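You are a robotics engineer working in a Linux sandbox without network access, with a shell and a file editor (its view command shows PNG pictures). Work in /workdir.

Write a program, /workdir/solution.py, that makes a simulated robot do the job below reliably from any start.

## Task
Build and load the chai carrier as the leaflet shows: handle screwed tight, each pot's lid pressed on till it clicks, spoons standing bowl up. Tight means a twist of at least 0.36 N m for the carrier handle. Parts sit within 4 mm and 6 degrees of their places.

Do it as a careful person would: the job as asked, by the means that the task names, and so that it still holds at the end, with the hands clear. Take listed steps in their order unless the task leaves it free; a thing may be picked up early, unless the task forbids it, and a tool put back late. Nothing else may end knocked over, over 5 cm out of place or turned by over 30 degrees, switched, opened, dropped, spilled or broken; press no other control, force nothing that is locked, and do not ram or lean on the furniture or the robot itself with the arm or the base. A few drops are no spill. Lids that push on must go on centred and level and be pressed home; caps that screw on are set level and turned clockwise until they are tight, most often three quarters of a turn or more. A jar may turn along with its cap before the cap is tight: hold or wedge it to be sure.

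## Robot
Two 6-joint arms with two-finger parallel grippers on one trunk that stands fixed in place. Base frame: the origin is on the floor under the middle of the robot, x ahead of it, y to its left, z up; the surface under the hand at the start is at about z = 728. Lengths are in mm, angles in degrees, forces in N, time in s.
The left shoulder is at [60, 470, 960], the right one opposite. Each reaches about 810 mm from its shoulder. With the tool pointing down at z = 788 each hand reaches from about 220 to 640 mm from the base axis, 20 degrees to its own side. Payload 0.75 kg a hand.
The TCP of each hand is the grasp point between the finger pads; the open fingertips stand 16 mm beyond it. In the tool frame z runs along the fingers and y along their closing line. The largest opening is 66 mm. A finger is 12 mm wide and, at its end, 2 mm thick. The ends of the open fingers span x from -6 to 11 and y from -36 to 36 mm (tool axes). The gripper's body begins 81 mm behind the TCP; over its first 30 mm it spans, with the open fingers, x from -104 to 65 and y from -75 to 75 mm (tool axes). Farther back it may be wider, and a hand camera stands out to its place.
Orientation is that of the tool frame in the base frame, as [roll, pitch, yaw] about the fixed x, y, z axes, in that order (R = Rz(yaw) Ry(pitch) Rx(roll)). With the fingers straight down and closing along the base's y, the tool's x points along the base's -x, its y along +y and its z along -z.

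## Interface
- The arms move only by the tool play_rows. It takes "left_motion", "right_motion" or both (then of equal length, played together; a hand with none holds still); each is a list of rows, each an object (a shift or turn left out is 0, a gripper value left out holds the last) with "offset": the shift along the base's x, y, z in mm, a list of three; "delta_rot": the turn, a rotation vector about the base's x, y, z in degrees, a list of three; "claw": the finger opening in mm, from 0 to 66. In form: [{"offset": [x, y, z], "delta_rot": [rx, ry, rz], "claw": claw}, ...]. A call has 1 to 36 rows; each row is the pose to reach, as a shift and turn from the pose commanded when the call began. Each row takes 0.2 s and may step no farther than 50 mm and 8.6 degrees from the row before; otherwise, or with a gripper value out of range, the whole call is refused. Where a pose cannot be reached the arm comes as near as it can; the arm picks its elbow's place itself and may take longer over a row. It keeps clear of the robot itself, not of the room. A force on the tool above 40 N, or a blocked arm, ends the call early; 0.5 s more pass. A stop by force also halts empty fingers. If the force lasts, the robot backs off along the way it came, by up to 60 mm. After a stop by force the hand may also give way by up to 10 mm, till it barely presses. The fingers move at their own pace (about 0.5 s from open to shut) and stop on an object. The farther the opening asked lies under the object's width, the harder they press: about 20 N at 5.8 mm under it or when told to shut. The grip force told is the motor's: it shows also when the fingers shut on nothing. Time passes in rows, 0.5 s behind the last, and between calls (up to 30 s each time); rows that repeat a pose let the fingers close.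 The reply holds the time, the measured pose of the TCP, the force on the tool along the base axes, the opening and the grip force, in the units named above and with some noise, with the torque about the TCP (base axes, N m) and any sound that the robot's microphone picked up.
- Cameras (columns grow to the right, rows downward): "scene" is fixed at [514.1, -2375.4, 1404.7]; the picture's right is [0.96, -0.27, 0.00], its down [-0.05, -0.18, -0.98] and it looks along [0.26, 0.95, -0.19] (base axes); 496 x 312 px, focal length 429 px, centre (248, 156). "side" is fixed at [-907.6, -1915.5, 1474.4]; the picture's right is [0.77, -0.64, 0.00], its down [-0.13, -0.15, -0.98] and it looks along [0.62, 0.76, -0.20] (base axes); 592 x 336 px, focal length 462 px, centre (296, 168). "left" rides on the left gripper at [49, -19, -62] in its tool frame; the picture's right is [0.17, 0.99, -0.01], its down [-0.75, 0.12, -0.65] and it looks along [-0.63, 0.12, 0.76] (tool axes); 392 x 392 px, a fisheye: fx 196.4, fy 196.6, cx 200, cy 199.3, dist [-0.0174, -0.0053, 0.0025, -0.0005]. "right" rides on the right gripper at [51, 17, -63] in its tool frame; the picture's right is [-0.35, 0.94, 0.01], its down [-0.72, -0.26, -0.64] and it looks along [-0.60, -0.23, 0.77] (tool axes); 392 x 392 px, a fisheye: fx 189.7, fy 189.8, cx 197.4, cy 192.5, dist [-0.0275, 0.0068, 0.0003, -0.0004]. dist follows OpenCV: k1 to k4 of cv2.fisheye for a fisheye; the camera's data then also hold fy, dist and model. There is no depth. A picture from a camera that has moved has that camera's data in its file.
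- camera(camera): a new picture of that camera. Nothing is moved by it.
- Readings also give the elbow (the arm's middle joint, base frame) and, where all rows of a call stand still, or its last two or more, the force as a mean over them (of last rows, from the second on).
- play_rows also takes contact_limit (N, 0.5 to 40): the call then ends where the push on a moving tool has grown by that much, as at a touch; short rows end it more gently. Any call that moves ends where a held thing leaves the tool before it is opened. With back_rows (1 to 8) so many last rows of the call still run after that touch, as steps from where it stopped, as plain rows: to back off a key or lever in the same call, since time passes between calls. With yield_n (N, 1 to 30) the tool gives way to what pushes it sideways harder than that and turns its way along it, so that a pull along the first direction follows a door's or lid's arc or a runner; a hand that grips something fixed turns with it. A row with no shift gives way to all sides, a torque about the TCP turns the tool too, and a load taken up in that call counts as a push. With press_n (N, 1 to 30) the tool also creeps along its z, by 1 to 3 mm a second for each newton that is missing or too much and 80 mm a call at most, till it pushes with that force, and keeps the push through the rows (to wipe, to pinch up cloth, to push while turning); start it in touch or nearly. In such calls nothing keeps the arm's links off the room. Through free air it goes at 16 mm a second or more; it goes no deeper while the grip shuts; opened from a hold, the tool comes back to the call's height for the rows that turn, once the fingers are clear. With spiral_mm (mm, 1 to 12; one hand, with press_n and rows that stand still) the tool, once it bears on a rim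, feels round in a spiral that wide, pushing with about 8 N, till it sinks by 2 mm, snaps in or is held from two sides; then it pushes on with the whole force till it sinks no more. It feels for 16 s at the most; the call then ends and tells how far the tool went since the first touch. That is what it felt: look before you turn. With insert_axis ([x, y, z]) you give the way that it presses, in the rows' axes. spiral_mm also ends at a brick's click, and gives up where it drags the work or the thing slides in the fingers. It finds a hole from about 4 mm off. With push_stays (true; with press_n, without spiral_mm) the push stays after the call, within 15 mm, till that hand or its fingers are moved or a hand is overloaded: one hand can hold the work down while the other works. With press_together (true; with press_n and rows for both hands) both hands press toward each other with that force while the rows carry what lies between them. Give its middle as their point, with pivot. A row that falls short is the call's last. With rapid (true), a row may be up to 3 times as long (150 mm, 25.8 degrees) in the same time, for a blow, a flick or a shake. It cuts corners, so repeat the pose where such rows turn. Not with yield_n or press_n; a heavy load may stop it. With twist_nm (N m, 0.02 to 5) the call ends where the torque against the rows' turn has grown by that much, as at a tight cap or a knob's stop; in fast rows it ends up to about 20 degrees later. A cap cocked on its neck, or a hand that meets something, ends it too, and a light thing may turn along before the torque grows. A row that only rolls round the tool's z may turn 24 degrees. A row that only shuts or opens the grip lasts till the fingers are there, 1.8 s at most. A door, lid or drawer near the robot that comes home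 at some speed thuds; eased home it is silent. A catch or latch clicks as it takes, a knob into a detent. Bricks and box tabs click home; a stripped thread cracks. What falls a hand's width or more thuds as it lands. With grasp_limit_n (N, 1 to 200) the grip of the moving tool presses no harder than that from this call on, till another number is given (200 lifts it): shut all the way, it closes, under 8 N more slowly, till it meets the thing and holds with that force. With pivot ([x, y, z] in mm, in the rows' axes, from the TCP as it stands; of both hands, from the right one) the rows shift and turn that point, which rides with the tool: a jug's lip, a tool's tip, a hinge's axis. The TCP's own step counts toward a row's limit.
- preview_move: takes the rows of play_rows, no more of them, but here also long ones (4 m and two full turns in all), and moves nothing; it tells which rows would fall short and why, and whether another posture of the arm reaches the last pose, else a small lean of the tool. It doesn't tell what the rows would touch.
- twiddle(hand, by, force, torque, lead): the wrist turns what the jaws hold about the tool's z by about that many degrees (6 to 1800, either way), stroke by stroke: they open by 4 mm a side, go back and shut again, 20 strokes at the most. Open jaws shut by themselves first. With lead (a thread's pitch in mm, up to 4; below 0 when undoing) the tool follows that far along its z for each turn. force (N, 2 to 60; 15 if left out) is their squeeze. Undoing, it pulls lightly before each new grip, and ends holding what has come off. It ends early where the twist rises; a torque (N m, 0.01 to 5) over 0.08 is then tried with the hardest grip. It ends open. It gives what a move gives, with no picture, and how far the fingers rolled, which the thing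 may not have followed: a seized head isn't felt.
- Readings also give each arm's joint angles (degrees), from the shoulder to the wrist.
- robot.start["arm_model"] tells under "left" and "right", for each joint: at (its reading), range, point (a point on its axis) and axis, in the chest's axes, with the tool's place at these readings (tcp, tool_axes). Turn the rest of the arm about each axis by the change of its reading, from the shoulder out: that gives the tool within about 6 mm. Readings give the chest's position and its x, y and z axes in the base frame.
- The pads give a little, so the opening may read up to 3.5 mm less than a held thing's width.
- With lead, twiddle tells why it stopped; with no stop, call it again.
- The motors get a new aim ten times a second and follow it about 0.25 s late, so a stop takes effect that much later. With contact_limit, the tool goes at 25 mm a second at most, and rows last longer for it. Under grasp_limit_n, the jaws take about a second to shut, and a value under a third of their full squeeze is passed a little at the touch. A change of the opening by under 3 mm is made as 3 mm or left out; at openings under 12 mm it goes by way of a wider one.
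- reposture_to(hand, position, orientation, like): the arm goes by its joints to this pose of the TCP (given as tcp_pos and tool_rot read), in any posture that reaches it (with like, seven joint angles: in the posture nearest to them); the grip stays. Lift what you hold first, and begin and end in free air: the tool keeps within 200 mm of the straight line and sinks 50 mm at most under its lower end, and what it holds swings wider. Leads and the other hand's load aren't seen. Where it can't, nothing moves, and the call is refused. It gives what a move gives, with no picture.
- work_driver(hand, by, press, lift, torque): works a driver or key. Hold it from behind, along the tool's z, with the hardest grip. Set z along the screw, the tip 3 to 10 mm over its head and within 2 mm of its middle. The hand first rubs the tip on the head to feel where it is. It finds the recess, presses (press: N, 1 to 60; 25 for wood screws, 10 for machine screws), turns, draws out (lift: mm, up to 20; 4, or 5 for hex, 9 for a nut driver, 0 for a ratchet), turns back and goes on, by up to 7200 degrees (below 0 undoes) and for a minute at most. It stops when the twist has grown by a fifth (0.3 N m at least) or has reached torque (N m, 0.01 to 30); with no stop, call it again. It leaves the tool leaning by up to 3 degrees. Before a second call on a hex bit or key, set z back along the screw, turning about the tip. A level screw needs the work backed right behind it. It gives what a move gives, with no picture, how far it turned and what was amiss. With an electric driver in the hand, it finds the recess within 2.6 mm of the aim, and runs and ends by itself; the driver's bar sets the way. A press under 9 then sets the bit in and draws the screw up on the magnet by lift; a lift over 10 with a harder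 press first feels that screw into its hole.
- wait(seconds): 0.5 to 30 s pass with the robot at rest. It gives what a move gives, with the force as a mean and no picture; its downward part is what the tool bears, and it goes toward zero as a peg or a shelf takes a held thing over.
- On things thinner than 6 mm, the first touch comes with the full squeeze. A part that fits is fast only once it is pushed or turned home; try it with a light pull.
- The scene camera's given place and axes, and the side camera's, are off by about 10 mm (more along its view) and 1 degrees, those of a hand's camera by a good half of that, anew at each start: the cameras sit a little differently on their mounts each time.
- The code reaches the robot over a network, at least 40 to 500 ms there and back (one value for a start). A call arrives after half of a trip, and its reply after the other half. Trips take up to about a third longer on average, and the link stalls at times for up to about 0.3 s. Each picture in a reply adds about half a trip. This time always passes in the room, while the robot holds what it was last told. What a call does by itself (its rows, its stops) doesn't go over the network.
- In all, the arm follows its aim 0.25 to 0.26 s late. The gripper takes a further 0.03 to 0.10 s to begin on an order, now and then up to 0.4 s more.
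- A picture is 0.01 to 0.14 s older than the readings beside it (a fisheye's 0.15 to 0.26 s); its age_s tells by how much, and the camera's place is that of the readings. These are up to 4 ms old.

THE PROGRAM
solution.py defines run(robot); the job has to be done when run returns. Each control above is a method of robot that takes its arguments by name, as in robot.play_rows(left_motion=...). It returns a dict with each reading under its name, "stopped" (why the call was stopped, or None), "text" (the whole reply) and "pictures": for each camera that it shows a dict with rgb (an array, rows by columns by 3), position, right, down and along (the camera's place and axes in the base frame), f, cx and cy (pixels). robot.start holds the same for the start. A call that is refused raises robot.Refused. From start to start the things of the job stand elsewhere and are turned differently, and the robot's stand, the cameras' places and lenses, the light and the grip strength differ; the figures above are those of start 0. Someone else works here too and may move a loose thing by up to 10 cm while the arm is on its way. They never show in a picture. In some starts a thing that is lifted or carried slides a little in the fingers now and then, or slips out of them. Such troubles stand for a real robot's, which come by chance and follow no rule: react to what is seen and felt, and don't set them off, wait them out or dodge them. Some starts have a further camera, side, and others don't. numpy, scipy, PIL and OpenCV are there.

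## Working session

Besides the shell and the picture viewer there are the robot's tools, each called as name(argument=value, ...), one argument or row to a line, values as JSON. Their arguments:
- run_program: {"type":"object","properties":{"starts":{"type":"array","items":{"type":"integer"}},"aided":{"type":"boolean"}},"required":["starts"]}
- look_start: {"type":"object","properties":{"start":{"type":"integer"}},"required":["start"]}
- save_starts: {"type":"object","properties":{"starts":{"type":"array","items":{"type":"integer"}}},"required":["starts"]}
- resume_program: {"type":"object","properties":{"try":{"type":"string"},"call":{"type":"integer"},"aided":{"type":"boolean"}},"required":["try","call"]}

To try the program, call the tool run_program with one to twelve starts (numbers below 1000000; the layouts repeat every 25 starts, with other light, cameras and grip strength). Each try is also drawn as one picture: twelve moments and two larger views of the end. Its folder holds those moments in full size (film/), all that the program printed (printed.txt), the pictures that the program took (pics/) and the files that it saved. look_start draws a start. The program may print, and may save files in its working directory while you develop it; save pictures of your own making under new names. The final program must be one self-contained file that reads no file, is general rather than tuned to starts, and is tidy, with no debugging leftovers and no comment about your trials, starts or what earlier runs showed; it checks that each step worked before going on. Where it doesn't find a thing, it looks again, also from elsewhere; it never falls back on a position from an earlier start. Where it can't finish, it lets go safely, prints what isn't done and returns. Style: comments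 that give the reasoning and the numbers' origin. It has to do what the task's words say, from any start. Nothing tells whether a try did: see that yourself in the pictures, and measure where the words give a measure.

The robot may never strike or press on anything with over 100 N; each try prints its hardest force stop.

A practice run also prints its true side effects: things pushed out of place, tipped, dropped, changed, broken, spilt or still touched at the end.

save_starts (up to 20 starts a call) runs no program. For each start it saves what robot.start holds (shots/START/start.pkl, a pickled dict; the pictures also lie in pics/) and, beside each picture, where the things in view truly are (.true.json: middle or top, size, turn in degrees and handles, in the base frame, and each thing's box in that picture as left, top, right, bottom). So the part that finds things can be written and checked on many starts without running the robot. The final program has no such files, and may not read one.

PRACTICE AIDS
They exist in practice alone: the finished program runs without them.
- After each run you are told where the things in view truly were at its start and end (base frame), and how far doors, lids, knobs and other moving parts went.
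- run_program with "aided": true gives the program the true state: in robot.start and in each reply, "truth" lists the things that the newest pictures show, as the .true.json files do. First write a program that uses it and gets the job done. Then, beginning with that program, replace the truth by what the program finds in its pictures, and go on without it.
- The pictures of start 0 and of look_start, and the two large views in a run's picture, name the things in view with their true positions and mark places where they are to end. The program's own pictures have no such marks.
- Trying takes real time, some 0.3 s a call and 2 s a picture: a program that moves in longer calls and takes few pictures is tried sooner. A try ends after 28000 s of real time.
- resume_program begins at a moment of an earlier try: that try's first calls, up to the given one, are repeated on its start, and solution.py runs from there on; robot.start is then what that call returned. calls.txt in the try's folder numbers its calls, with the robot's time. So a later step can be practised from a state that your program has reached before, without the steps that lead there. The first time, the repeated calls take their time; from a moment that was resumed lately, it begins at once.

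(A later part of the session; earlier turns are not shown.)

```bash
cd /workdir && cat src/70_skills.py
```

```text
# --------------------------------------------------------------------------------------
# Taking and placing.
# --------------------------------------------------------------------------------------
# Between flat pads a thing can slide down, or swing about the closing line. A swing that is
# tried may be off by half the step to the next; a spoon's thin tip needs the finest steps.
SLIPS = np.c_[tuple(combos((0, 6, 13), (0, 7, -7, 15, -15, 24, -24)))]
SPOON_SLIPS = np.c_[tuple(combos([0], np.arange(-21, 22, 1.5)))]


def pose_in_fingers(room, view, thing, guess):
    """The best Fit of a held thing. One view tells a lean poorly, and things seldom slip; so
    a slip counts only if clearly more of the outline fits with it, and less of it misses."""
    pads = view.tool @ shift([2.5, 0, 10 * (thing.kind not in ROUND)])
    slips, toll, down, slack, reaches = SLIPS, 4, -Z, (4, 0.8, 4, 1.5, 5, 1.5), (6, 4, 3, 2, 2)
    if thing.kind == "handle":  # held at the very tips, it can slide only along its stem
        down, slack, reaches = -axis_of(guess)[2] * axis_of(guess), (1.5, 1, 1, 3, 8, 3), (10, 7, 5, 3, 2, 2)
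    if thing.kind == "spoon":  # only its tip tells a swing
        slips, toll = SPOON_SLIPS if view.sees(origin(guess)) else [], 10
        slack, reaches, view = (0.7, 0.7, 0.7, 0.7, 1, 10), (3, 2, 2), copy.copy(view)
        for hole in [*apply(room.one("block").pose, BLOCK_HOLES + 30 * Z), *apply(room.one("plate").pose, SPOON_HOLES)]:
            view.clear = view.clear & 1 - view.cover(ring(hole, 4.5, 8)[:, :3], 1)  # a hole looks like that tip

    def fitted(slide, swing, slack, toll):
        start = shift(slide * down) @ pads @ turn(1, swing) @ inv(pads) @ guess
        fit = Fit(thing.shape.outline, start, [view], slack, reaches, about=pads)
        score = (fit.share - 0.55) * fit.count  # a right pose has a share of 0.8, a wrong one 0.3
        if thing.kind == "spoon":  # its stem has to show up to the tip, and not beyond
            clearly = stands_out(view, apply(fit.pose, np.outer([3, 6, 9, 12, -7, -10, -13], Z)))[0]
            score += 30 * (clearly[:4].mean() - clearly[4:].min())
        return score - toll, fit

    fits = [fitted(0, 0, (2, 0.8, 2, 0.1, 0.1, 0.1) if thing.kind in ROUND else slack, 0)]
    fits += [fitted(slide, swing, slack, toll + 0.15 * (slide + abs(swing))) for slide, swing in slips]
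    return max(fits, key=lambda pair: pair[0])[1]


def check_hold(room, arm):
    """Look how the thing sits in the fingers, and give the picture."""
    view, thing = arm.look(), arm.held
    record('prior', view.index, thing.name, view.tool @ arm.in_hand)  #DEV
    fit = pose_in_fingers(room, view, thing, view.tool @ arm.in_hand)
    note('hold', thing.name, fit.share, fit.count, untwist(inv(view.tool) @ fit.pose @ inv(arm.in_hand)), arm.width)  #DEV
    if fit.share > 0.4 and thing.kind != "rest":  # that one may sag: the table will right it
        arm.in_hand = inv(view.tool) @ fit.pose
    thing.pose = view.tool @ arm.in_hand
    record('hold', view.index, thing.name, thing.pose)  #DEV
    return view


def look_closely(room, arm, thing):
    """Make sure that a thing is where it is thought to be, and measure it anew."""
    views, slack, about = [arm.look()], None, None
    if thing.stands_in_hole:  # the block shows its place better than the thin spoon does
        block = room.one("block")
        found = refit(block, views, room.resting())
        if found.merit > 1:
            for standing in [spoon for spoon in room.loose("spoon") if spoon.stands_in_hole] + [block]:
                standing.pose = found.pose @ inv(block.pose) @ standing.pose
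        slack, about = (0.3, 0.3, 0.3, 1.2, 1.2, 8), apply(thing.pose, 20 * Z)
    plain = Thing(thing.kind, thing.pose)  # of any colour, since it may be in the hand's shadow
    found = refit(plain, views, room.resting(thing), slack, about)
    if found.merit < 1.4 and not thing.stands_in_hole:
        found = refit_widely(plain, views, room.resting(thing))
    note('seen', thing.name, found.merit, untwist(shift(-thing.middle) @ found.pose @ inv(thing.pose) @ shift(thing.middle)))  #DEV
    record('seen', views[0].index, thing.name, found.pose)  #DEV
    if found.merit < 1:
        raise Trouble(f"the {thing.name} is not where it should be")
    thing.pose = found.pose


def get_ready(room, plan):
    room.in_work = plan.thing
    if plan.cost == np.inf:
        room.reserve = max(room.reserve - 1.75, -1)  # next time, less room will do
        raise Trouble(f"no hand can get at the {plan.thing.name}")
    if not plan.arm.partner.held:
        room.park(plan.arm.partner)
    plan.arm.grip(plan.opening)


def grasp(room, plan):
    """Go to a thing, look once more, and close the fingers on it."""
    thing, arm, grip = plan.thing, plan.arm, plan.grip
    note('PLAN', thing.name, arm.side, plan.final, plan.cost, 180 - lean(thing.pose @ grip), 180 - lean(plan.target @ grip), origin(grip), origin(plan.target))  #DEV
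    get_ready(room, plan)
    room.travel(arm, arm.solve(thing.pose @ grip @ shift(-BACK * Z))[0])
    look_closely(room, arm, thing)
    goal = thing.pose @ grip
    arm.settle(goal @ shift(-36 * Z), within=1.5)
    arm.move(goal, step=8)
    arm.settle(goal, within=1.2, tries=2)
    note('at', untwist(inv(goal) @ arm.pose))  #DEV
    if norm(origin(arm.pose) - origin(goal)) > 7:
        raise Trouble(f"the fingers met something on their way to the {thing.name}")
    width = arm.grip(0)
    note('width', width, untwist(inv(goal) @ arm.pose))  #DEV
    if not max(plan.width - 5.5, 1.5) < width < plan.width + 5:
        raise Trouble(f"the fingers closed to {width} mm on the {thing.name}")
    arm.held, arm.held_width, arm.in_hand = thing, width, inv(arm.pose) @ thing.pose
    arm.taken_from, arm.taken_at = thing.pose, arm.pose
    arm.in_hand[1, 3] = inv(plan.grip)[1, 3]  # the fingers have centred it


def pushing(arm, force):
    """The change of the motors' aims that makes the hand push with a force."""
    slope = slopes_of(lambda q: origin(arm.true_pose(q)), arm.q)[1]
    return np.degrees(np.degrees(force @ slope) / 1000 / JOINT_STIFFNESS)


def enter(arm, rim):
    """Lower what is held through the pose at which it meets the rim of its seat. Where it
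    lands on the rim, feel round in widening circles with a light push till it sinks. Not so
    with a spoon: its tip would stick, and it would only swing in the fingers."""
    radii = {"spoon": (), "lid": (1.2, 2.2, 3.2)}.get(arm.held.kind, (1.0, 1.8, 2.6, 3.5, 4.5))
    arm.settle(shift(3.5 * Z) @ rim, within=0.6)
    note('over', origin(arm.pose) - origin(rim))  #DEV
    arm.move(shift(-6.5 * Z) @ rim, step=2.5)
    for radius in (*radii, None):
        off = origin(arm.pose) - origin(rim)
        note('enter', radius, off, *feel(arm)[:1])  #DEV
        if off[2] < -3.8 or radius is None:
            break
        spots = np.vstack([radius * heading(np.arange(0, 361, 40) + 100 * radius), 0 * Z])
        arm.follow(arm.solve(shift(spots + off[2] * Z) @ rim)[0], effort=pushing(arm, -4 * Z))
    if off[2] > 0:  # it met the rim early, so it hangs that much lower than was thought
        arm.in_hand = inv(arm.pose) @ shift(-(off[2] + 1) * Z) @ arm.pose @ arm.in_hand
    return off[2] < -3.8


def lower(arm, goal, beyond=3.0):
    """Go down till what is held rests, a little at a time so that nothing is forced. Gives
    how far above the goal the hand has stopped."""
    height = (origin(arm.pose) - origin(goal))[2]
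    for aim in np.linspace(height, -beyond, int(abs(height) / 15) + 2)[1:]:
        arm.move(shift(aim * Z) @ goal, step=5)
        height = (origin(arm.pose) - origin(goal))[2]
        if height > aim + 6:
            break
    return height


def centre(arm, goal):
    """A glass or pot has up to 3 mm of play in its hole. Where the hand has strayed in setting
    it down, ease it up and set it down again, aiming off by as much."""
    aim = 0 * Z
    for _ in range(4):
        off = origin(arm.pose) - origin(goal)
        if norm(off[:2]) < 1:
            break
        aim = aim - 0.7 * off * [1, 1, 0]
        arm.move(shift(aim + (off[2] + 4) * Z) @ goal)
        arm.move(shift(aim + min(off[2] - 1.5, -1) * Z) @ goal, step=3)


# A spoon is let go once its tip is 5 mm into the socket, since the hand has no room lower down.
SPOON_SEAT, SPOON_SLIDE = 6.0, 8.0
THREAD_START = PLATE_SEAT + 5  # the handle drops this far onto the stud before it has to be turned
# How far above its seat a part meets the rim of the hole, the stud, or the pot.
ENTRY = {"glass": PLATE_SEAT - TRAY_FLOOR, "pot": PLATE_SEAT - TRAY_FLOOR, "spoon": PLATE_SEAT - SPOON_SEAT - SPOON_SLIDE,
         "sleeve": STUD_TOP - TRAY_FLOOR, "handle": STUD_TOP - THREAD_START, "lid": 8}


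def best_place(room, arm, targets, obstacles=None):
    """Which of the targets suits the way that the thing is held."""
    hold = copy.copy(GRIPS[arm.held.kind])
    hold.poses, hold.widths = inv(arm.in_hand)[None], np.array([arm.width])
    hold.openings = np.minimum(hold.widths + 12, WIDE_OPEN)
    costs = rate(room, arm, arm.held, hold, targets, room.obstacles() if obstacles is None else obstacles)[:, 0]
    if costs.min(initial=np.inf) == np.inf:
        raise Trouble(f"the {arm.held.name} cannot be placed as it is held")
    return targets[costs.argmin()]


def hover(room, arm, seats):
    """Bring what is held over its seat, and look at both till nothing is left to correct.
    Gives the seat, turned as suits the hand."""
    base, kind, seen = room.one("base"), arm.held.kind, False
    above = (ENTRY[kind] + (30 if kind == "spoon" else 14)) * Z  # its tip has to show clear of the hole
    aside = 0 * Z
    for _ in range(5):
        seat = inv(base.pose) @ best_place(room, arm, base.pose @ seats)
        seats = seats[axis_of(seats, 0) @ axis_of(seat, 0) > 0.8]
        room.travel(arm, arm.solve(base.pose @ shift(aside + above) @ seat @ inv(arm.in_hand))[0])
        view = check_hold(room, arm)
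        seen |= locate_carrier(room, [view], origin(seat) + ENTRY[kind] * Z)
        record('carrier', view.index, room.top_of_carrier().name, room.top_of_carrier().pose)  #DEV
        left = untwist(inv(base.pose @ shift(above) @ seat) @ arm.held.pose)
        if seen and norm(left[:3]) < 8 and norm(left[3:]) < 5:
            return seat
        if aside.any() and not seen:
            raise Trouble("the carrier is not where it was")
        aside = 35 * Z * (not seen)  # from higher up it hides less of the carrier
    raise Trouble(f"the {arm.held.name} does not keep still in the fingers")


def release(arm, wider=12):
    """Open a little and draw the fingers back, as far as the arm can."""
    if arm.held:
        arm.let_go()
    arm.grip(arm.width + wider)
    for back in (BACK, BACK * 0.7, BACK * 0.4):
        path = arm.straight(arm.pose @ shift(-back * Z), step=10)
        if path:
            arm.follow(path)
            break


def pick(room, plan):
    grasp(room, plan)
    plan.arm.move(shift(STROKE[plan.thing.kind] * Z) @ plan.arm.pose, step=10)
    check_hold(room, plan.arm)


# Where the hand aims at each try at a hole: twice where it is seen, then round about that.
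AIMS = [0 * Z, 0 * Z, *(2.0 * heading(np.array([0, 120, 240, 60, 180, 300])))]


def put_down(room, arm, target):
    """Set what is held on the table, or a spoon back into its block."""
    thing = arm.held
    depth = 30 * (thing.kind == "spoon" and lean(target) < 20)
    for aim in AIMS if depth else AIMS[:1]:
        room.travel(arm, arm.solve(shift((depth + 20) * Z) @ target @ inv(arm.in_hand))[0])
        check_hold(room, arm)
        goal = shift(aim) @ target @ inv(arm.in_hand)
        down = (not depth or enter(arm, shift(depth * Z) @ goal)) and lower(arm, goal) < (12 if thing.kind == "rest" else 7)
        note('put', origin(arm.pose) - origin(goal))  #DEV
        if down:
            release(arm)
            thing.pose = target
            return look_closely(room, arm, thing)
        arm.move(shift(20 * Z) @ arm.pose, step=10)
    raise Trouble(f"something is in the way of the {thing.name}")


def make_room(room, thing, targets):
    """A plan that moves the loose part which keeps the hands from a thing, or None."""
    others = [other for other in room.things if other.kind in ROUND and other.seat is None and other is not thing]
    for other in sorted(others, key=lambda other: norm(other.middle - thing.middle))[:4]:
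        room.things.remove(other)
        freed = Plan(room, thing, targets, relay=True)
        # It goes neither into that hand's way again, nor into the way that the carrier will slide.
        taken = np.vstack([room.obstacles(), rod(thing.middle, apply(thing.pose @ freed.grip, -HAND * Z), 80, 20),
                           rod(room.centre, origin(room.one("base").pose), 180, 20)])
        room.things.append(other)
        spots = free_spots(room, other, taken) if freed.cost < np.inf else []
        if len(spots):
            plan = Plan(room, other, (spots[:, None] @ ANY_TURN[::2]).reshape(-1, 4, 4))
            if plan.cost < np.inf:
                plan.final = False
                return plan


def fetch(room, thing, seats):
    """Take a part in a grip that suits one of the seats; if need be, by way of other spots, or
    after moving another. Gives the arm that holds it."""
    for _ in range(5):
        targets = room.one("base").pose @ seats
        plan = Plan(room, thing, targets, relay=True)
        if plan.cost == np.inf:
            plan = make_room(room, thing, targets) or plan
        if plan.final:
            pick(room, plan)
            return plan.arm
        if plan.thing.stands_in_hole:
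            spin = inv(thing.pose) @ plan.target
            grasp(room, plan)
            plan.arm.move(thing.pose @ spin @ inv(plan.arm.in_hand))
            release(plan.arm)
        else:
            pick(room, plan)
            put_down(room, plan.arm, plan.target)
    raise Trouble(f"no grip on the {thing.name} leads to its place")


def choose(room, name, targets):
    """Of like parts that suit the targets about equally, one from the right: the glasses'
    holes that are left for later are hard to reach from there."""
    loose = room.loose(name)
    if not loose:
        raise Trouble(f"no loose {name} is to be seen")
    return loose[0] if len(loose) == 1 else min(
        loose, key=lambda thing: min(Plan(room, thing, targets).cost, 9) + thing.middle[1] / 200)


def insert(room, name, spot):
    """Fetch a part and lower it into its seat at a spot of the carrier."""
    if any(thing.seat is not None and norm(origin(thing.seat) - spot) < 10 for thing in room.all(name)):
        return
    slide = SPOON_SLIDE * Z * (name == "spoon")
    seats = shift(spot + slide) @ ANY_TURN
    thing = choose(room, name, room.one("base").pose @ seats)
    arm = fetch(room, thing, seats)
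    for aim in AIMS:
        seat = hover(room, arm, seats)
        goal = shift(aim) @ room.one("base").pose @ seat @ inv(arm.in_hand)
        rim = shift(ENTRY[thing.kind] * Z) @ goal
        arm.heard = ""
        home = enter(arm, rim)
        if home and thing.kind == "lid":
            press_on(arm)
        elif home:
            beyond = 0.5 if thing.kind == "spoon" else 3
            home = lower(arm, goal, beyond) < max(4, 0.2 * ENTRY[thing.kind])
        if home and thing.kind == "handle":  # beside the stud it sinks even deeper, or tips the plate
            thing.pose = arm.pose @ arm.in_hand
            home = (origin(arm.pose) - origin(goal))[2] > -4.5 and locate_carrier(room, [arm.look()])
        if home and thing.kind in ("glass", "pot", "lid"):
            centre(arm, goal)
        note('down', home, origin(arm.pose) - origin(goal), rel(thing.kind, spot))  #DEV
        if home:
            thing.seat = shift(-slide) @ seat
            release(arm)
            return inspect(room, thing, [arm.look()])
        arm.move(shift(14 * Z) @ rim, step=8)
    raise Trouble(f"the {thing.name} does not go into its place")


def press_on(arm):
    """Press a lid ever harder till it snaps home, which takes 25 N at most."""
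    def snapped():
        return "snap" in arm.heard or "click" in arm.heard

    start = arm.pose
    for force in range(6, 43, 4):  # the joints' friction takes up part of it
        note('press', force, origin(arm.pose) - origin(start), *feel(arm)[:2])  #DEV
        if snapped() or arm.reply[arm.side + "_wrist_force"][2] > 33:  # the robot stops at 40
            break
        arm.follow([arm.q], effort=pushing(arm, -force * Z))
    arm.guess_command()  # ease off outright: a hard push may have reset the command unannounced
    arm.fix_command()
    note('eased', origin(arm.pose) - origin(start), *feel(arm)[:2])  #DEV
    if not snapped():
        arm.move(shift(25 * Z) @ start, step=8)
        raise Trouble(f"the {arm.held.name} does not click home")


def spoon_shows(room, spoon, views):
    """How clearly a spoon is seen to stand in its hole: about 1.2 if it does, 0.4 if not."""
    foot = origin(spoon.pose)
    return spoon_at(foot, views, room.resting(spoon)).merit * np.max(stems(views, patch(foot, 3), room.table))


def inspect(room, thing, views):
    """Make sure that a part which was felt to go home also sits in its seat, within the
    task's 4 mm and 6 degrees. One that is seen out of it, or is not seen from elsewhere
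    either, counts as loose again."""
    locate_carrier(room, views, origin(thing.seat))
    thing.pose = room.one("base").pose @ thing.seat
    seated = refit(thing, views, room.resting(), (0.5, 0.5, 0.5, 0.3, 0.3, 10), reaches=(3, 2))
    found = refit(thing, views, room.resting(), (5, 5, 5, 4, 4, 10))
    note('INSPECT', thing.name, seated.merit, found.merit, found.in_view, found.middle - thing.middle, lean(found.pose), rel(thing.kind, origin(thing.seat)))  #DEV
    record('seen', views[0].index, thing.name, found.pose)  #DEV
    astray = found.merit > max(1.4, 2 * seated.merit) and (norm(found.middle - thing.middle) > 4 or lean(found.pose) > 6)
    if thing.kind == "spoon":  # it topples unless it is in its hole, so it only has to show
        note('spoon shows', spoon_shows(room, thing, views))  #DEV
        astray = spoon_shows(room, thing, views) < 0.55 and spoon_shows(room, thing, look_round(room, thing.middle)) < 0.6
    elif thing.kind != "lid" and max(found.merit, seated.merit) < 1.1:  # a lid's click is proof enough
        astray = refit_widely(thing, look_round(room, thing.middle), room.resting()).merit < 1
    if astray:
        thing.pose, thing.seat = found.pose, None
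        raise Trouble(f"the {thing.name} does not sit in its place")
```

```bash
cd /workdir && cat src/60_plan.py src/45_find.py
```

```text
# --------------------------------------------------------------------------------------
# Choosing how to hold a thing, so that one grip serves both to take and to place it.
# --------------------------------------------------------------------------------------
class Grips:
    """Tool poses in a thing's axes, each with its cost, the width between the pads, and
    the opening to come with. `ends` are the same grips at the time of placing."""

    def __init__(self, *families):
        rows = []
        for point, azimuths, tilts, short, width, opening, cost, *rolled in families:
            azimuth, tilt, roll = combos(azimuths, tilts, (0, 180))
            # The pads' middle line lies 2.5 mm off the TCP.
            poses = aimed(point, azimuth, tilt, roll + sum(rolled)) @ shift([-2.5, 0, -short])
            rows.append((poses, cost + (tilt / 50)**2, 0 * tilt + width, 0 * tilt + opening))
        self.poses, self.costs, self.widths, self.openings = map(np.concatenate, zip(*rows))
        self.ends = self


TILTS, FINE_TILTS = np.arange(0, 71, 7), np.arange(0, 43, 2)
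GRIPS = {  # where the fingers aim, azimuths, tilts, how far short the TCP stays, width, opening, cost
    # A glass at the limit of the reach is taken with the very tips.
    "glass": Grips((72 * Z, [0], TILTS, 0, 54, 66, 0), (76 * Z, [0], TILTS[7:], 12, 54, 66, 1.5),
                   *[(79 * Z, [0], (56, 60, 64, 68), short, 53, 66, short / 5) for short in (19, 23, 27)]),
    "pot": Grips((60 * Z, [0], TILTS, 2, 49.5, 66, 0)),
    "lid": Grips((24.5 * Z, [0], TILTS, 6.5, 16, 34, 0)),
    "sleeve": Grips((26 * Z, [0], TILTS, 3, 22, 40, 0.15), (28 * Z, [0], (37, 39, 41), 7, 22, 40, 0)),
    # A spoon is held by its stem: its rounded bowl would swivel between the pads. Steep
    # fingers have to pass the bowl's flat faces; slanting ones reach under it from any side.
    "spoon": Grips((77 * Z, [0], np.arange(0, 71, 2.5), 10, 6, 22, 0),
                   (67 * Z, np.arange(15, 180, 15), TILTS[6:], 10, 6, 22, 0.3),
                   (67 * Z, [90], np.arange(42, 127, 7), 14, 6, 22, 1)),
    # The handle by its stem where it balances, by its bar from above, or, as it lies, across its bar.
    "handle": Grips(*[(z * Z, [90], np.arange(35, 127, 7), 10, 8, 26, cost) for z, cost in ((62, 1), (74, 0.1), (82, 0), (88, 0.1))],
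                    (70 * Z, [70, 110], np.arange(42, 127, 14), 11.5, 8, 20, 0.8),
                    (92 * Z, [60, 68, 112, 120], np.arange(56, 99, 7), 11.5, 8, 20, 1.2),
                    (105 * Z, [90], np.arange(76, 127, 14), 10, 8, 26, 1),
                    (BAR_HEIGHT * Z, [0], TILTS[:4], 4, 18.5, 40, 0),
                    *[([x, 0, BAR_HEIGHT], np.arange(48, 133, 7), [76, 90], 9, 17, 31, 1, 90) for x in (24, -24)]),
    # The plate is held by a web between two holes near its middle; farther out it twists free.
    "plate": Grips(([50, 0, -1.5], [0, 180], FINE_TILTS, 6, 28, 50, 1.5),
                   ([0, 40, -1.5], [270], FINE_TILTS, 6, 48, 66, 0), ([0, 40, -1.5], [90], FINE_TILTS, 6, 48, 66, 1)),
    "rest": Grips(*[([89, y, 10], [90, 270], np.arange(0, 50, 4), 9, 12, 26, abs(y) / 100)
                    for y in (45, 24, -24, -45)]),
}
CAMERA_AT = [50, 0, -62]  # in the tool's axes, about the same for both hands
# A camera that looks straight along a pot cannot tell its lean.
GRIPS["pot"].costs += 1.5 * (norm(apply(GRIPS["pot"].poses, [CAMERA_AT])[:, 0, :2]) < 33)
# It does not see a spoon's tip that lies behind the fingers, whose ends are 28 degrees in from it.
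_sight = unit(origin(inv(GRIPS["spoon"].poses)) - CAMERA_AT)
GRIPS["spoon"].costs += 5 * (_sight[:, 0] < -np.sin(np.radians(22)))
# In a grip of under 31 N the plate sags about the closing line, till the fingers jam in its
# holes at a tilt of about 44 degrees. The nearer the grip is to that tilt, the better.
FIRM_GRIP = 31
SAGGING_GRIPS, _sagged = [Grips(([50, 0, -1.5], [180], tilts, 5, 28, 50, 2), ([0, 40, -1.5], [270], tilts, 5, 48, 66, 0))
                          for tilts in (FINE_TILTS, 44 + 0 * FINE_TILTS)]
SAGGING_GRIPS.ends = _sagged
SAGGING_GRIPS.costs += (lean(SAGGING_GRIPS.poses) - lean(_sagged.poses)) / 20
for _grips in (GRIPS["plate"], _sagged):  # a camera that skims the plate tells poorly how it hangs
    _grips.costs += (50 / np.maximum(apply(_grips.poses, [CAMERA_AT])[:, 0, 2], 20))**2
# Once it is on the base, the plate is only pulled or held still, so any web will do.
WEB_GRIPS = Grips(*[([x, 0, -1.5], [0, 180], TILTS[:8], 6, 28, 50, 0) for x in (50, 128, -50, -128)],
                  *[([0, y, -1.5], [90, 270], TILTS[:8], 6, 48, 66, 0) for y in (40, -40)],
                  *[(at, [0, 180], TILTS[:8], 6, 8.5, 30, 1.5) for at in box((50, 128, -50, -128), (70, -70), [-1.5])],
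                  *[(at, [90, 270], TILTS[:8], 6, 8.5, 30, 2) for at in box((158, -158), (40, -40), [-1.5])])
# The turns about its own z under which a thing is the same to take, and the same once placed.
ANY_TURN, HALF_TURN = turn(2, np.arange(0, 360, 10)), turn(2, np.array([0, 180]))
ROUND = ("glass", "pot", "lid", "sleeve")
BACK = 48.0  # the hand comes and goes along its fingers from this far off
# How far a thing is lifted to come free, or lowered to go home: the depth of its seat and more.
STROKE = {"glass": 52, "pot": 52, "lid": 25, "sleeve": 66, "spoon": 48, "handle": 30, "plate": 36, "rest": 30}


def rate(room, arm, thing, grips, places, obstacles):
    """The cost of every grip (last axis) on a thing at each of several poses; infinite
    where the hand cannot get there, or cannot come and go freely."""
    stroke = STROKE[thing.kind]
    reserve = min(room.reserve, 0) if arm.held is thing else room.reserve
    poses = places[:, None] @ grips.poses
    stops = np.array([poses, poses @ shift(-BACK / 2 * Z), poses @ shift(-BACK * Z),
                      *[shift(stroke * part * Z) @ poses for part in (1 / 3, 2 / 3, 1)]])
    q, far = backward(arm.shoulder, stops)
    # Room to the limits for later corrections, roughly in millimetres at the fingers.
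    spare = np.minimum(q - arm.zeros - JOINT_LOW, JOINT_HIGH + arm.zeros - q) * [4, 4, 2, 0.6, 0.6, 0.6]
    spare = np.minimum(spare.min(-1), WRIST_REACH - far).min(0)
    body = hand_pieces(arm)
    ok = (spare > max(reserve, 0)) & (np.abs(q - q[0]).max((0, -1)) < 35) & (clearance(grips.poses, body, thing.shape.spheres) > reserve)
    gap = np.full(ok.shape, reserve - 2.0)
    gap[ok] = clearance(stops[:, ok].reshape(-1, 4, 4), body, obstacles, room.table).reshape(len(stops), -1).min(0) - 4
    floor = room.table - 30 * (thing.kind == "rest")  # on its low bars, the tips are meant to come that near
    for opening in np.unique(grips.openings):
        some = (gap > reserve - 2) & (grips.openings == opening)
        closing = zip(finger_pieces(opening), finger_pieces(grips.widths[grips.openings == opening].min()))
        fingers = clearance(stops[:, some].reshape(-1, 4, 4), list(map(np.vstack, closing)), obstacles, floor)
        gap[some] = np.minimum(gap[some], fingers.reshape(len(stops), -1).min(0))
    cost = 1.5 * np.exp(-gap / 5) + np.exp(-np.abs(spare) / 8) + (q[0, ..., 3] / 110)**2 + (q[0, ..., 5] / 300)**2
    cost += 0.7 * np.exp(-np.abs(WRIST_REACH - far[0]) / 20)  # a stretched arm is less steady
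    if thing.kind == "rest":  # it comes down some millimetres off, and has to be taken again from there
        around = clearance(places, thing.shape.pieces, obstacles)[:, None]
        cost += 4 * np.exp(-around / 8) + 3 * np.exp(-gap / 8)
    if thing.kind == "handle":  # the plate has to show under its foot, and the picture ends 59 degrees out
        sight = unit(origin(inv(grips.poses @ arm.mount) @ shift(-25 * Z)))
        cost += np.clip((np.degrees(np.arccos(sight[:, 2])) - 59) / 8, 0, 1.5)
        socket = apply(inv(grips.poses), ring(9 * Z, 13, 12)[:, :3]).reshape(-1, 3)  # nor may the fingers hide that
        hidden = behind(map(faces_of, finger_pieces(9, FINGER_SEEN)), socket, origin(arm.mount), 0)
        cost += hidden.reshape(-1, 12).mean(1)**3
    for pose in room.failed:  # what has gone wrong once is tried another way
        cost += np.exp(-norm(origin(poses) - origin(pose)) / 60 - norm(norm(poses[..., :3, :3] - pose[:3, :3])) / 0.6)
    return np.where(gap > reserve - 2, cost, np.inf)


def free_spots(room, thing, obstacles, least_gap=10):
    """Poses in which a thing can be put down for a while, apart from everything else. Only
    the ground between the parts as first seen is known to be bare table."""
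    if thing.stands_in_hole:  # it is just turned where it stands
        return thing.pose @ ANY_TURN[1:18:2]
    pose, _, period = RESTS[thing.kind][0]
    pose = shift(-apply(pose, thing.shape.middle) * [1, 1, 0]) @ pose
    axes = shift(room.centre) @ turn(2, bearing(axis_of(room.one("base").pose, 0)))
    x, y, yaw = combos(range(-400, 480, 16), range(-96, 330, 16), np.arange(0, period or 1, period / 12 or 1))
    poses = axes @ shift(np.c_[x, y, 0 * x]) @ turn(2, yaw) @ pose
    beyond = (apply(poses, thing.shape.corners)[..., :2] @ room.ground[:, :2].T).max(1) + room.ground[:, 2]
    gap = np.minimum(clearance(poses, thing.shape.pieces, obstacles), 20 - beyond.max(1))
    spacing = np.clip(np.sqrt(np.sum(gap > least_gap)), 8, 40) * (2 if period == 360 else 1)  # a few hundred at most
    found = []
    while gap.max() > least_gap:
        best = gap.argmax()
        found.append(poses[best])
        gap[(yaw == yaw[best]) & (np.hypot(x - x[best], y - y[best]) < spacing)] = 0
    if thing.kind == "sleeve":  # small enough to stand between the holes of the ring plate
        found += list(room.one("plate").pose @ shift(box([0], (29, -29), [0])))
    return np.reshape(found, (-1, 4, 4))


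class Plan:
    """The cheapest way for one of the arms to take a thing to one of the targets. Where no
    single grip serves well, it leads to a spot where another grip or arm can take over.
    `later` are the obstacles at the time of placing, if they differ from those now."""
    EXTRA_MOVE = 2.5

    def __init__(self, room, thing, targets, arms=None, later=None, relay=False, grips=None):
        arms, grips = arms or room.arms, grips or GRIPS[thing.kind]
        # What is built in cannot be turned end for end.
        alike = HALF_TURN[:1] if thing.seat is not None else ANY_TURN if thing.kind in ROUND else HALF_TURN
        now = room.obstacles([thing])

        def costs(places, grips=grips, obstacles=now):  # by place, then by arm and grip
            rates = [rate(room, arm, thing, grips, places.reshape(-1, 4, 4), obstacles) + grips.costs / 2 for arm in arms]
            return np.hstack(rates).reshape(*places.shape[:-2], -1)

        self.thing, self.arm, self.cost = thing, arms[0], np.inf
        if not len(targets):
            return
        taking, placing = costs(thing.pose @ alike), costs(targets, grips.ends, now if later is None else later)
        self.cost, self.final = (taking.min(0) + placing.min(0)).min(), True
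        if relay and self.cost > 2 * self.EXTRA_MOVE and taking.min() < np.inf:
            spots = free_spots(room, thing, now)[:, None] @ alike[::2 if thing.kind in ROUND else 1]
            if len(spots):
                passing = np.array([costs(spot) for spot in spots])
                best = passing.min(1)
                onward = (best + placing.min(0)).min(1) + self.EXTRA_MOVE
                onward = np.minimum(onward, ((best[:, None] + best).min(2) + onward).min(1) + self.EXTRA_MOVE)
                total = (best + taking.min(0)).min(1) + onward
                if total.min() < self.cost:
                    self.cost, self.final = total.min(), False
                    targets, placing = spots[total.argmin()], passing[total.argmin()]
        choice = (taking.min(0) + placing.min(0)).argmin()
        side, i = divmod(choice, len(grips.poses))
        turned = alike[taking[:, choice].argmin()]
        self.grip, self.target = turned @ grips.poses[i], targets[placing[:, choice].argmin()] @ inv(turned)
        self.end_grip = turned @ grips.ends.poses[i]
        self.arm, self.width, self.opening = arms[side], grips.widths[i], grips.openings[i]


# --------------------------------------------------------------------------------------
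# Finding things. Seen from anywhere, a level rim falls on the same spot of a plane at its
# own height; so the edges of all views are laid on that plane and searched for the rim.
# --------------------------------------------------------------------------------------
# The ways a thing can rest: its pose on the table, the height of the rim or contour that is
# searched for, and the turn after which it looks the same. The first is the usual way.
ON_SIDE = turn(0, 90)
RESTS = {
    "plate": [(shift(height * Z), height, 180) for height in (PLATE_REST, PIN_TOP)],
    "base": [(np.eye(4), 10, 180)],
    "sleeve": [(np.eye(4), 34, 0), (shift(11 * Z) @ ON_SIDE, 11, 180)],
    "handle": [(shift(13 * Z) @ turn(0, 91), 11, 360), (shift(3 * Z), BAR_HEIGHT + 3, 180)],
    "glass": [(np.eye(4), 85, 0), (shift(21 * Z) @ turn(0, 85), 25, 360)],
    "pot": [(np.eye(4), 70, 0), (shift(25 * Z) @ ON_SIDE, 25, 360)],
    "lid": [(np.eye(4), 11, 0)],
    "spoon": [(shift(3 * Z) @ ON_SIDE, 3, 360)],
    "rest": [(np.eye(4), 16, 180)],
    "block": [(np.eye(4), 36, 360)],
    "bowl": [(np.eye(4), 51, 0)],
    "leaflet": [(LEANING, 2, 360)],
}
# How far a resting thing may be off: along x, y and z of the room, then about them.
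STANDING, LYING = (8, 8, 0.7, 0.1, 0.1, 8), (8, 8, 3, 3, 3, 8)


def laid_flat(views, grid, height):
    """The views' edge field and their darkness against the surroundings, on a level plane.
    Near and steep views count most."""
    total, weights = 0.0, 0.03
    for view in views:
        tone, clear = view.tone_at(grid + height * Z)
        way = view.eye - grid - height * Z
        weight = np.float32(clear * way[..., 2] / 200 * (200 / norm(way))**4)[..., None]
        stretch = np.maximum(1, norm(way)**1.5 / np.abs(way[..., 2])**0.5 / view.focal[0] / CELL)
        light = tone.max(2) * clear
        dark = blur(light, 9) / (blur(clear, 9) + 1e-3) - blur(light, 2) / (blur(clear, 2) + 1e-3)
        total, weights = total + np.dstack([edge_field(tone, clear, 0.7, 0.03 / stretch), dark]) * weight, weights + weight
    return total / weights


def match(field, outline):
    """How much of a level outline lies on edges along it, with its origin at each cell."""
    half = int(np.abs(outline[:, :2]).max() / CELL) + 4
    angle = 2 * np.radians(bearing(outline[:, 3:6]) + 90)
    span = np.arange(-half, half + 1)[:, None]
    rows, columns = (np.exp(-(span - outline[:, k] / CELL)**2) for k in (0, 1))
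    return sum(cv2.filter2D(field[..., k], -1, np.float32(rows * wave(angle) @ columns.T), borderType=cv2.BORDER_CONSTANT)
               for k, wave in enumerate((np.cos, np.sin))) / (np.pi * len(outline))


def peaks(score, count):
    """The cells of the highest local maxima."""
    found = map(tuple, np.argwhere((score == ndimage.maximum_filter(score, 15)) & (score > 0.05)))
    return sorted(found, key=lambda at: -score[at])[:count]


def guesses(kind, rest, views, grid, table, count, yaws=None):
    """The likeliest poses of a thing that rests in a given way, each with its score."""
    pose, height, period = rest
    shape, field = SHAPES[kind], laid_flat(views, grid, table + height)
    pose = shift(-apply(pose, shape.middle) * [1, 1, 0]) @ pose
    outline = placed(pose, shape.outline(apply(inv(pose), [1, 1, 1e4])))
    outline = outline[np.abs(outline[:, 2] - height) < 8]
    if yaws is None:
        yaws = np.arange(0, period + 0.1, 220 / norm(outline[:, :2]).max())  # steps of 4 mm
    best, turned = np.full(grid.shape[:2], -1.0), np.zeros(grid.shape[:2])
    for yaw in yaws:
        score = match(field, placed(turn(2, yaw), outline))
        turned, best = np.where(score > best, yaw, turned), np.maximum(score, best)
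    if kind == "sleeve":  # small and black: its darkness tells more than its rim
        best = best / 2 + ndimage.maximum_filter(laid_flat(views, grid, table + height / 2)[..., 2], 3)
    return [(best[at], shift(grid[at] + table * Z) @ turn(2, turned[at]) @ pose) for at in peaks(best, count)]


def best_views(thing, views, count=4):
    """The nearest views that have most of a thing in them."""
    points = thing.spheres()[:, :3]
    worth = [view.sees(points).mean()**2 / norm(view.eye - thing.middle) for view in views]
    return [views[i] for i in np.argsort(worth)[::-1][:count] if worth[i] > 0]


def colour_fits(thing, views):
    """Whether the thing has the colour of its name. Against the camera's mean tone, green
    parts have 0.2 more green than red and blue; the sleeve is 0.25 darker, its bore 0.8."""
    def tone_of(local):
        points = apply(thing.pose, np.vstack(local))
        tones = [sample(v.tone, v.project(points))[v.sees(points)] - v.arm.grey for v in views]
        return np.median(np.vstack(tones + [np.zeros(3)]), 0)

    tone = tone_of([piece.mean(0) + 0.7 * (piece - piece.mean(0)) for piece in thing.shape.pieces])
    green = tone @ [-0.5, 1, -0.5] > 0.12
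    if thing.kind == "sleeve":  # its top may shine
        return not green and (tone.mean() < -0.15 or tone_of([34 * Z, 33 * Z, 32 * Z]).mean() < -0.6)
    return {"green": green, "white": not green and tone.mean() > -0.2}.get(thing.name.split()[0], True)


# The share of its outline that a thing shows at the least; wrong spots mostly show half that.
LEAST_SHARE = {"glass": 0.4, "pot": 0.36, "sleeve": 0.5, "handle": 0.45, "rest": 0.4}


def refit(thing, views, screens=(), slack=None, about=None, reaches=(6, 4, 3, 2)):
    """Move a copy of a thing onto the edges nearby. Its merit is over 1 if it is there."""
    found = copy.copy(thing)
    found.merit = found.in_view = 0
    views = best_views(thing, views)
    if views:
        usual = STANDING if lean(thing.pose) < 1 and thing.kind not in ("handle", "spoon") else LYING
        fit = Fit(thing.shape.outline, thing.pose, views, slack or usual, reaches,
                  [screen for screen in screens if screen is not thing],
                  shift(thing.middle if about is None else about))
        found.pose, found.in_view = fit.pose, fit.in_view
        if colour_fits(found, views):  # a glimpse of a small part proves little
            found.merit = fit.share * min(1, fit.in_view / 0.4) / LEAST_SHARE.get(thing.kind, 0.5)
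    return found


def refit_widely(thing, views, screens):
    """The same from several starts, since a thin outline may catch on the wrong edge."""
    starts = list(shift(4 * heading(np.arange(0, 360, 72))) @ thing.pose)
    screens = [screen for screen in screens if screen is not thing]
    return max((refit(Thing(thing.name, pose), views, screens) for pose in [thing.pose] + starts),
               key=lambda found: found.merit)


def search(name, views, grid, table, others, ways=1, count=1, yaws=None):
    """Up to `count` things of a name, in the first so many ways of resting, that are seen
    on the grid where none of the others stands."""
    def ranked(pairs):
        """What shows in one view only counts less: it may be anything along that line of sight."""
        return sorted(pairs, key=lambda pair: -(pair[0] + 0.5) * pair[1].merit * (3 + len(best_views(pair[1], views, 2))))

    kind, tried, found = name.split()[-1], [], []
    for rest in RESTS[kind][:ways]:
        for score, pose in guesses(kind, rest, views, grid, table, count + 6 + grid.size // 40000, yaws):
            thing = Thing(name, pose)
            if not any(other.takes_up(thing.middle, 4) for other in others):
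                tried.append((score, refit(thing, views, others)))
    tried = [(score, refit_widely(thing, views, others)) for score, thing in ranked(tried)[:count + 4]]
    for _, thing in tried:
        if lean(thing.pose) > 45 and kind != "handle":  # toppled, it has two straight sides, as much else has
            thing.merit *= min(1, thing.in_view / 0.8) / 1.4
    tried = ranked(tried)
    record('search', name, [((s + .5) * t.merit, t) for s, t in tried])  #DEV
    for _, thing in tried:
        if thing.merit > 1 and not any(other.takes_up(thing.middle, 15) for other in found):
            found.append(thing)
    return found[:count]


def stands_out(view, points):
    """How clearly a thin upright rod shows at each point, from 0 to 1, and if it is in view."""
    aside = 5 * unit(np.cross(view.eye - points, Z))
    (left, a), (middle, b), (right, c) = (view.tone_at(points + k * aside) for k in (-1, 0, 1))
    return np.tanh(np.minimum(norm(middle - left), norm(middle - right)) / 0.2), a * b * c


def stems(views, grid, table):
    """How clearly such a rod stands over each cell, above the spoons' block or the plate."""
    total, weights = 0.0, 0.3
    for view in views:
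        for height in table + np.array([47, 58, 69, 80]):
            clearly, seen = stands_out(view, grid + height * Z)
            weight = seen * norm((view.eye - grid)[..., :2]) * 200 / norm(view.eye - grid - height * Z)**2
            total, weights = total + weight * clearly, weights + weight
    return total / weights


def spoon_at(foot, views, screens):
    """The spoon that stands on a spot, turned any way and leaning a little."""
    tries = [refit(Thing("spoon", shift(foot) @ turn(2, yaw)), views, screens,
                   (1.5, 1.5, 0.7, 2.5, 2.5, 20), foot + 15 * Z, (4, 3, 2, 2)) for yaw in range(0, 180, 30)]
    return max(tries, key=lambda spoon: spoon.merit)


def standing_spoons(block, views, table, others, count):
    """Up to `count` spoons: in the block's holes, or else upright somewhere near it."""
    grid = patch(origin(block.pose), 130)
    score = stems(views, grid, table)
    feet = [*apply(block.pose, BLOCK_HOLES)] + [grid[at] + (table + 6) * Z for at in peaks(score, 3)]
    found = []
    for i, foot in enumerate(feet):
        if not any(norm(foot - other) < 15 for other in feet[:i]) \
                and not any(other.takes_up(foot, 12) for other in others if other is not block):
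            spoon = spoon_at(foot, views, others)
            rank = spoon.merit * score[norm((grid - foot)[..., :2]) < 5].max() + 0.1 * (i < 2)
            note('spoon', apply(inv(block.pose), foot), spoon.merit, rank)  #DEV
            found.append((rank, spoon))
    return [spoon for _, spoon in sorted(found, key=lambda pair: -pair[0]) if spoon.merit > 1][:count]
```

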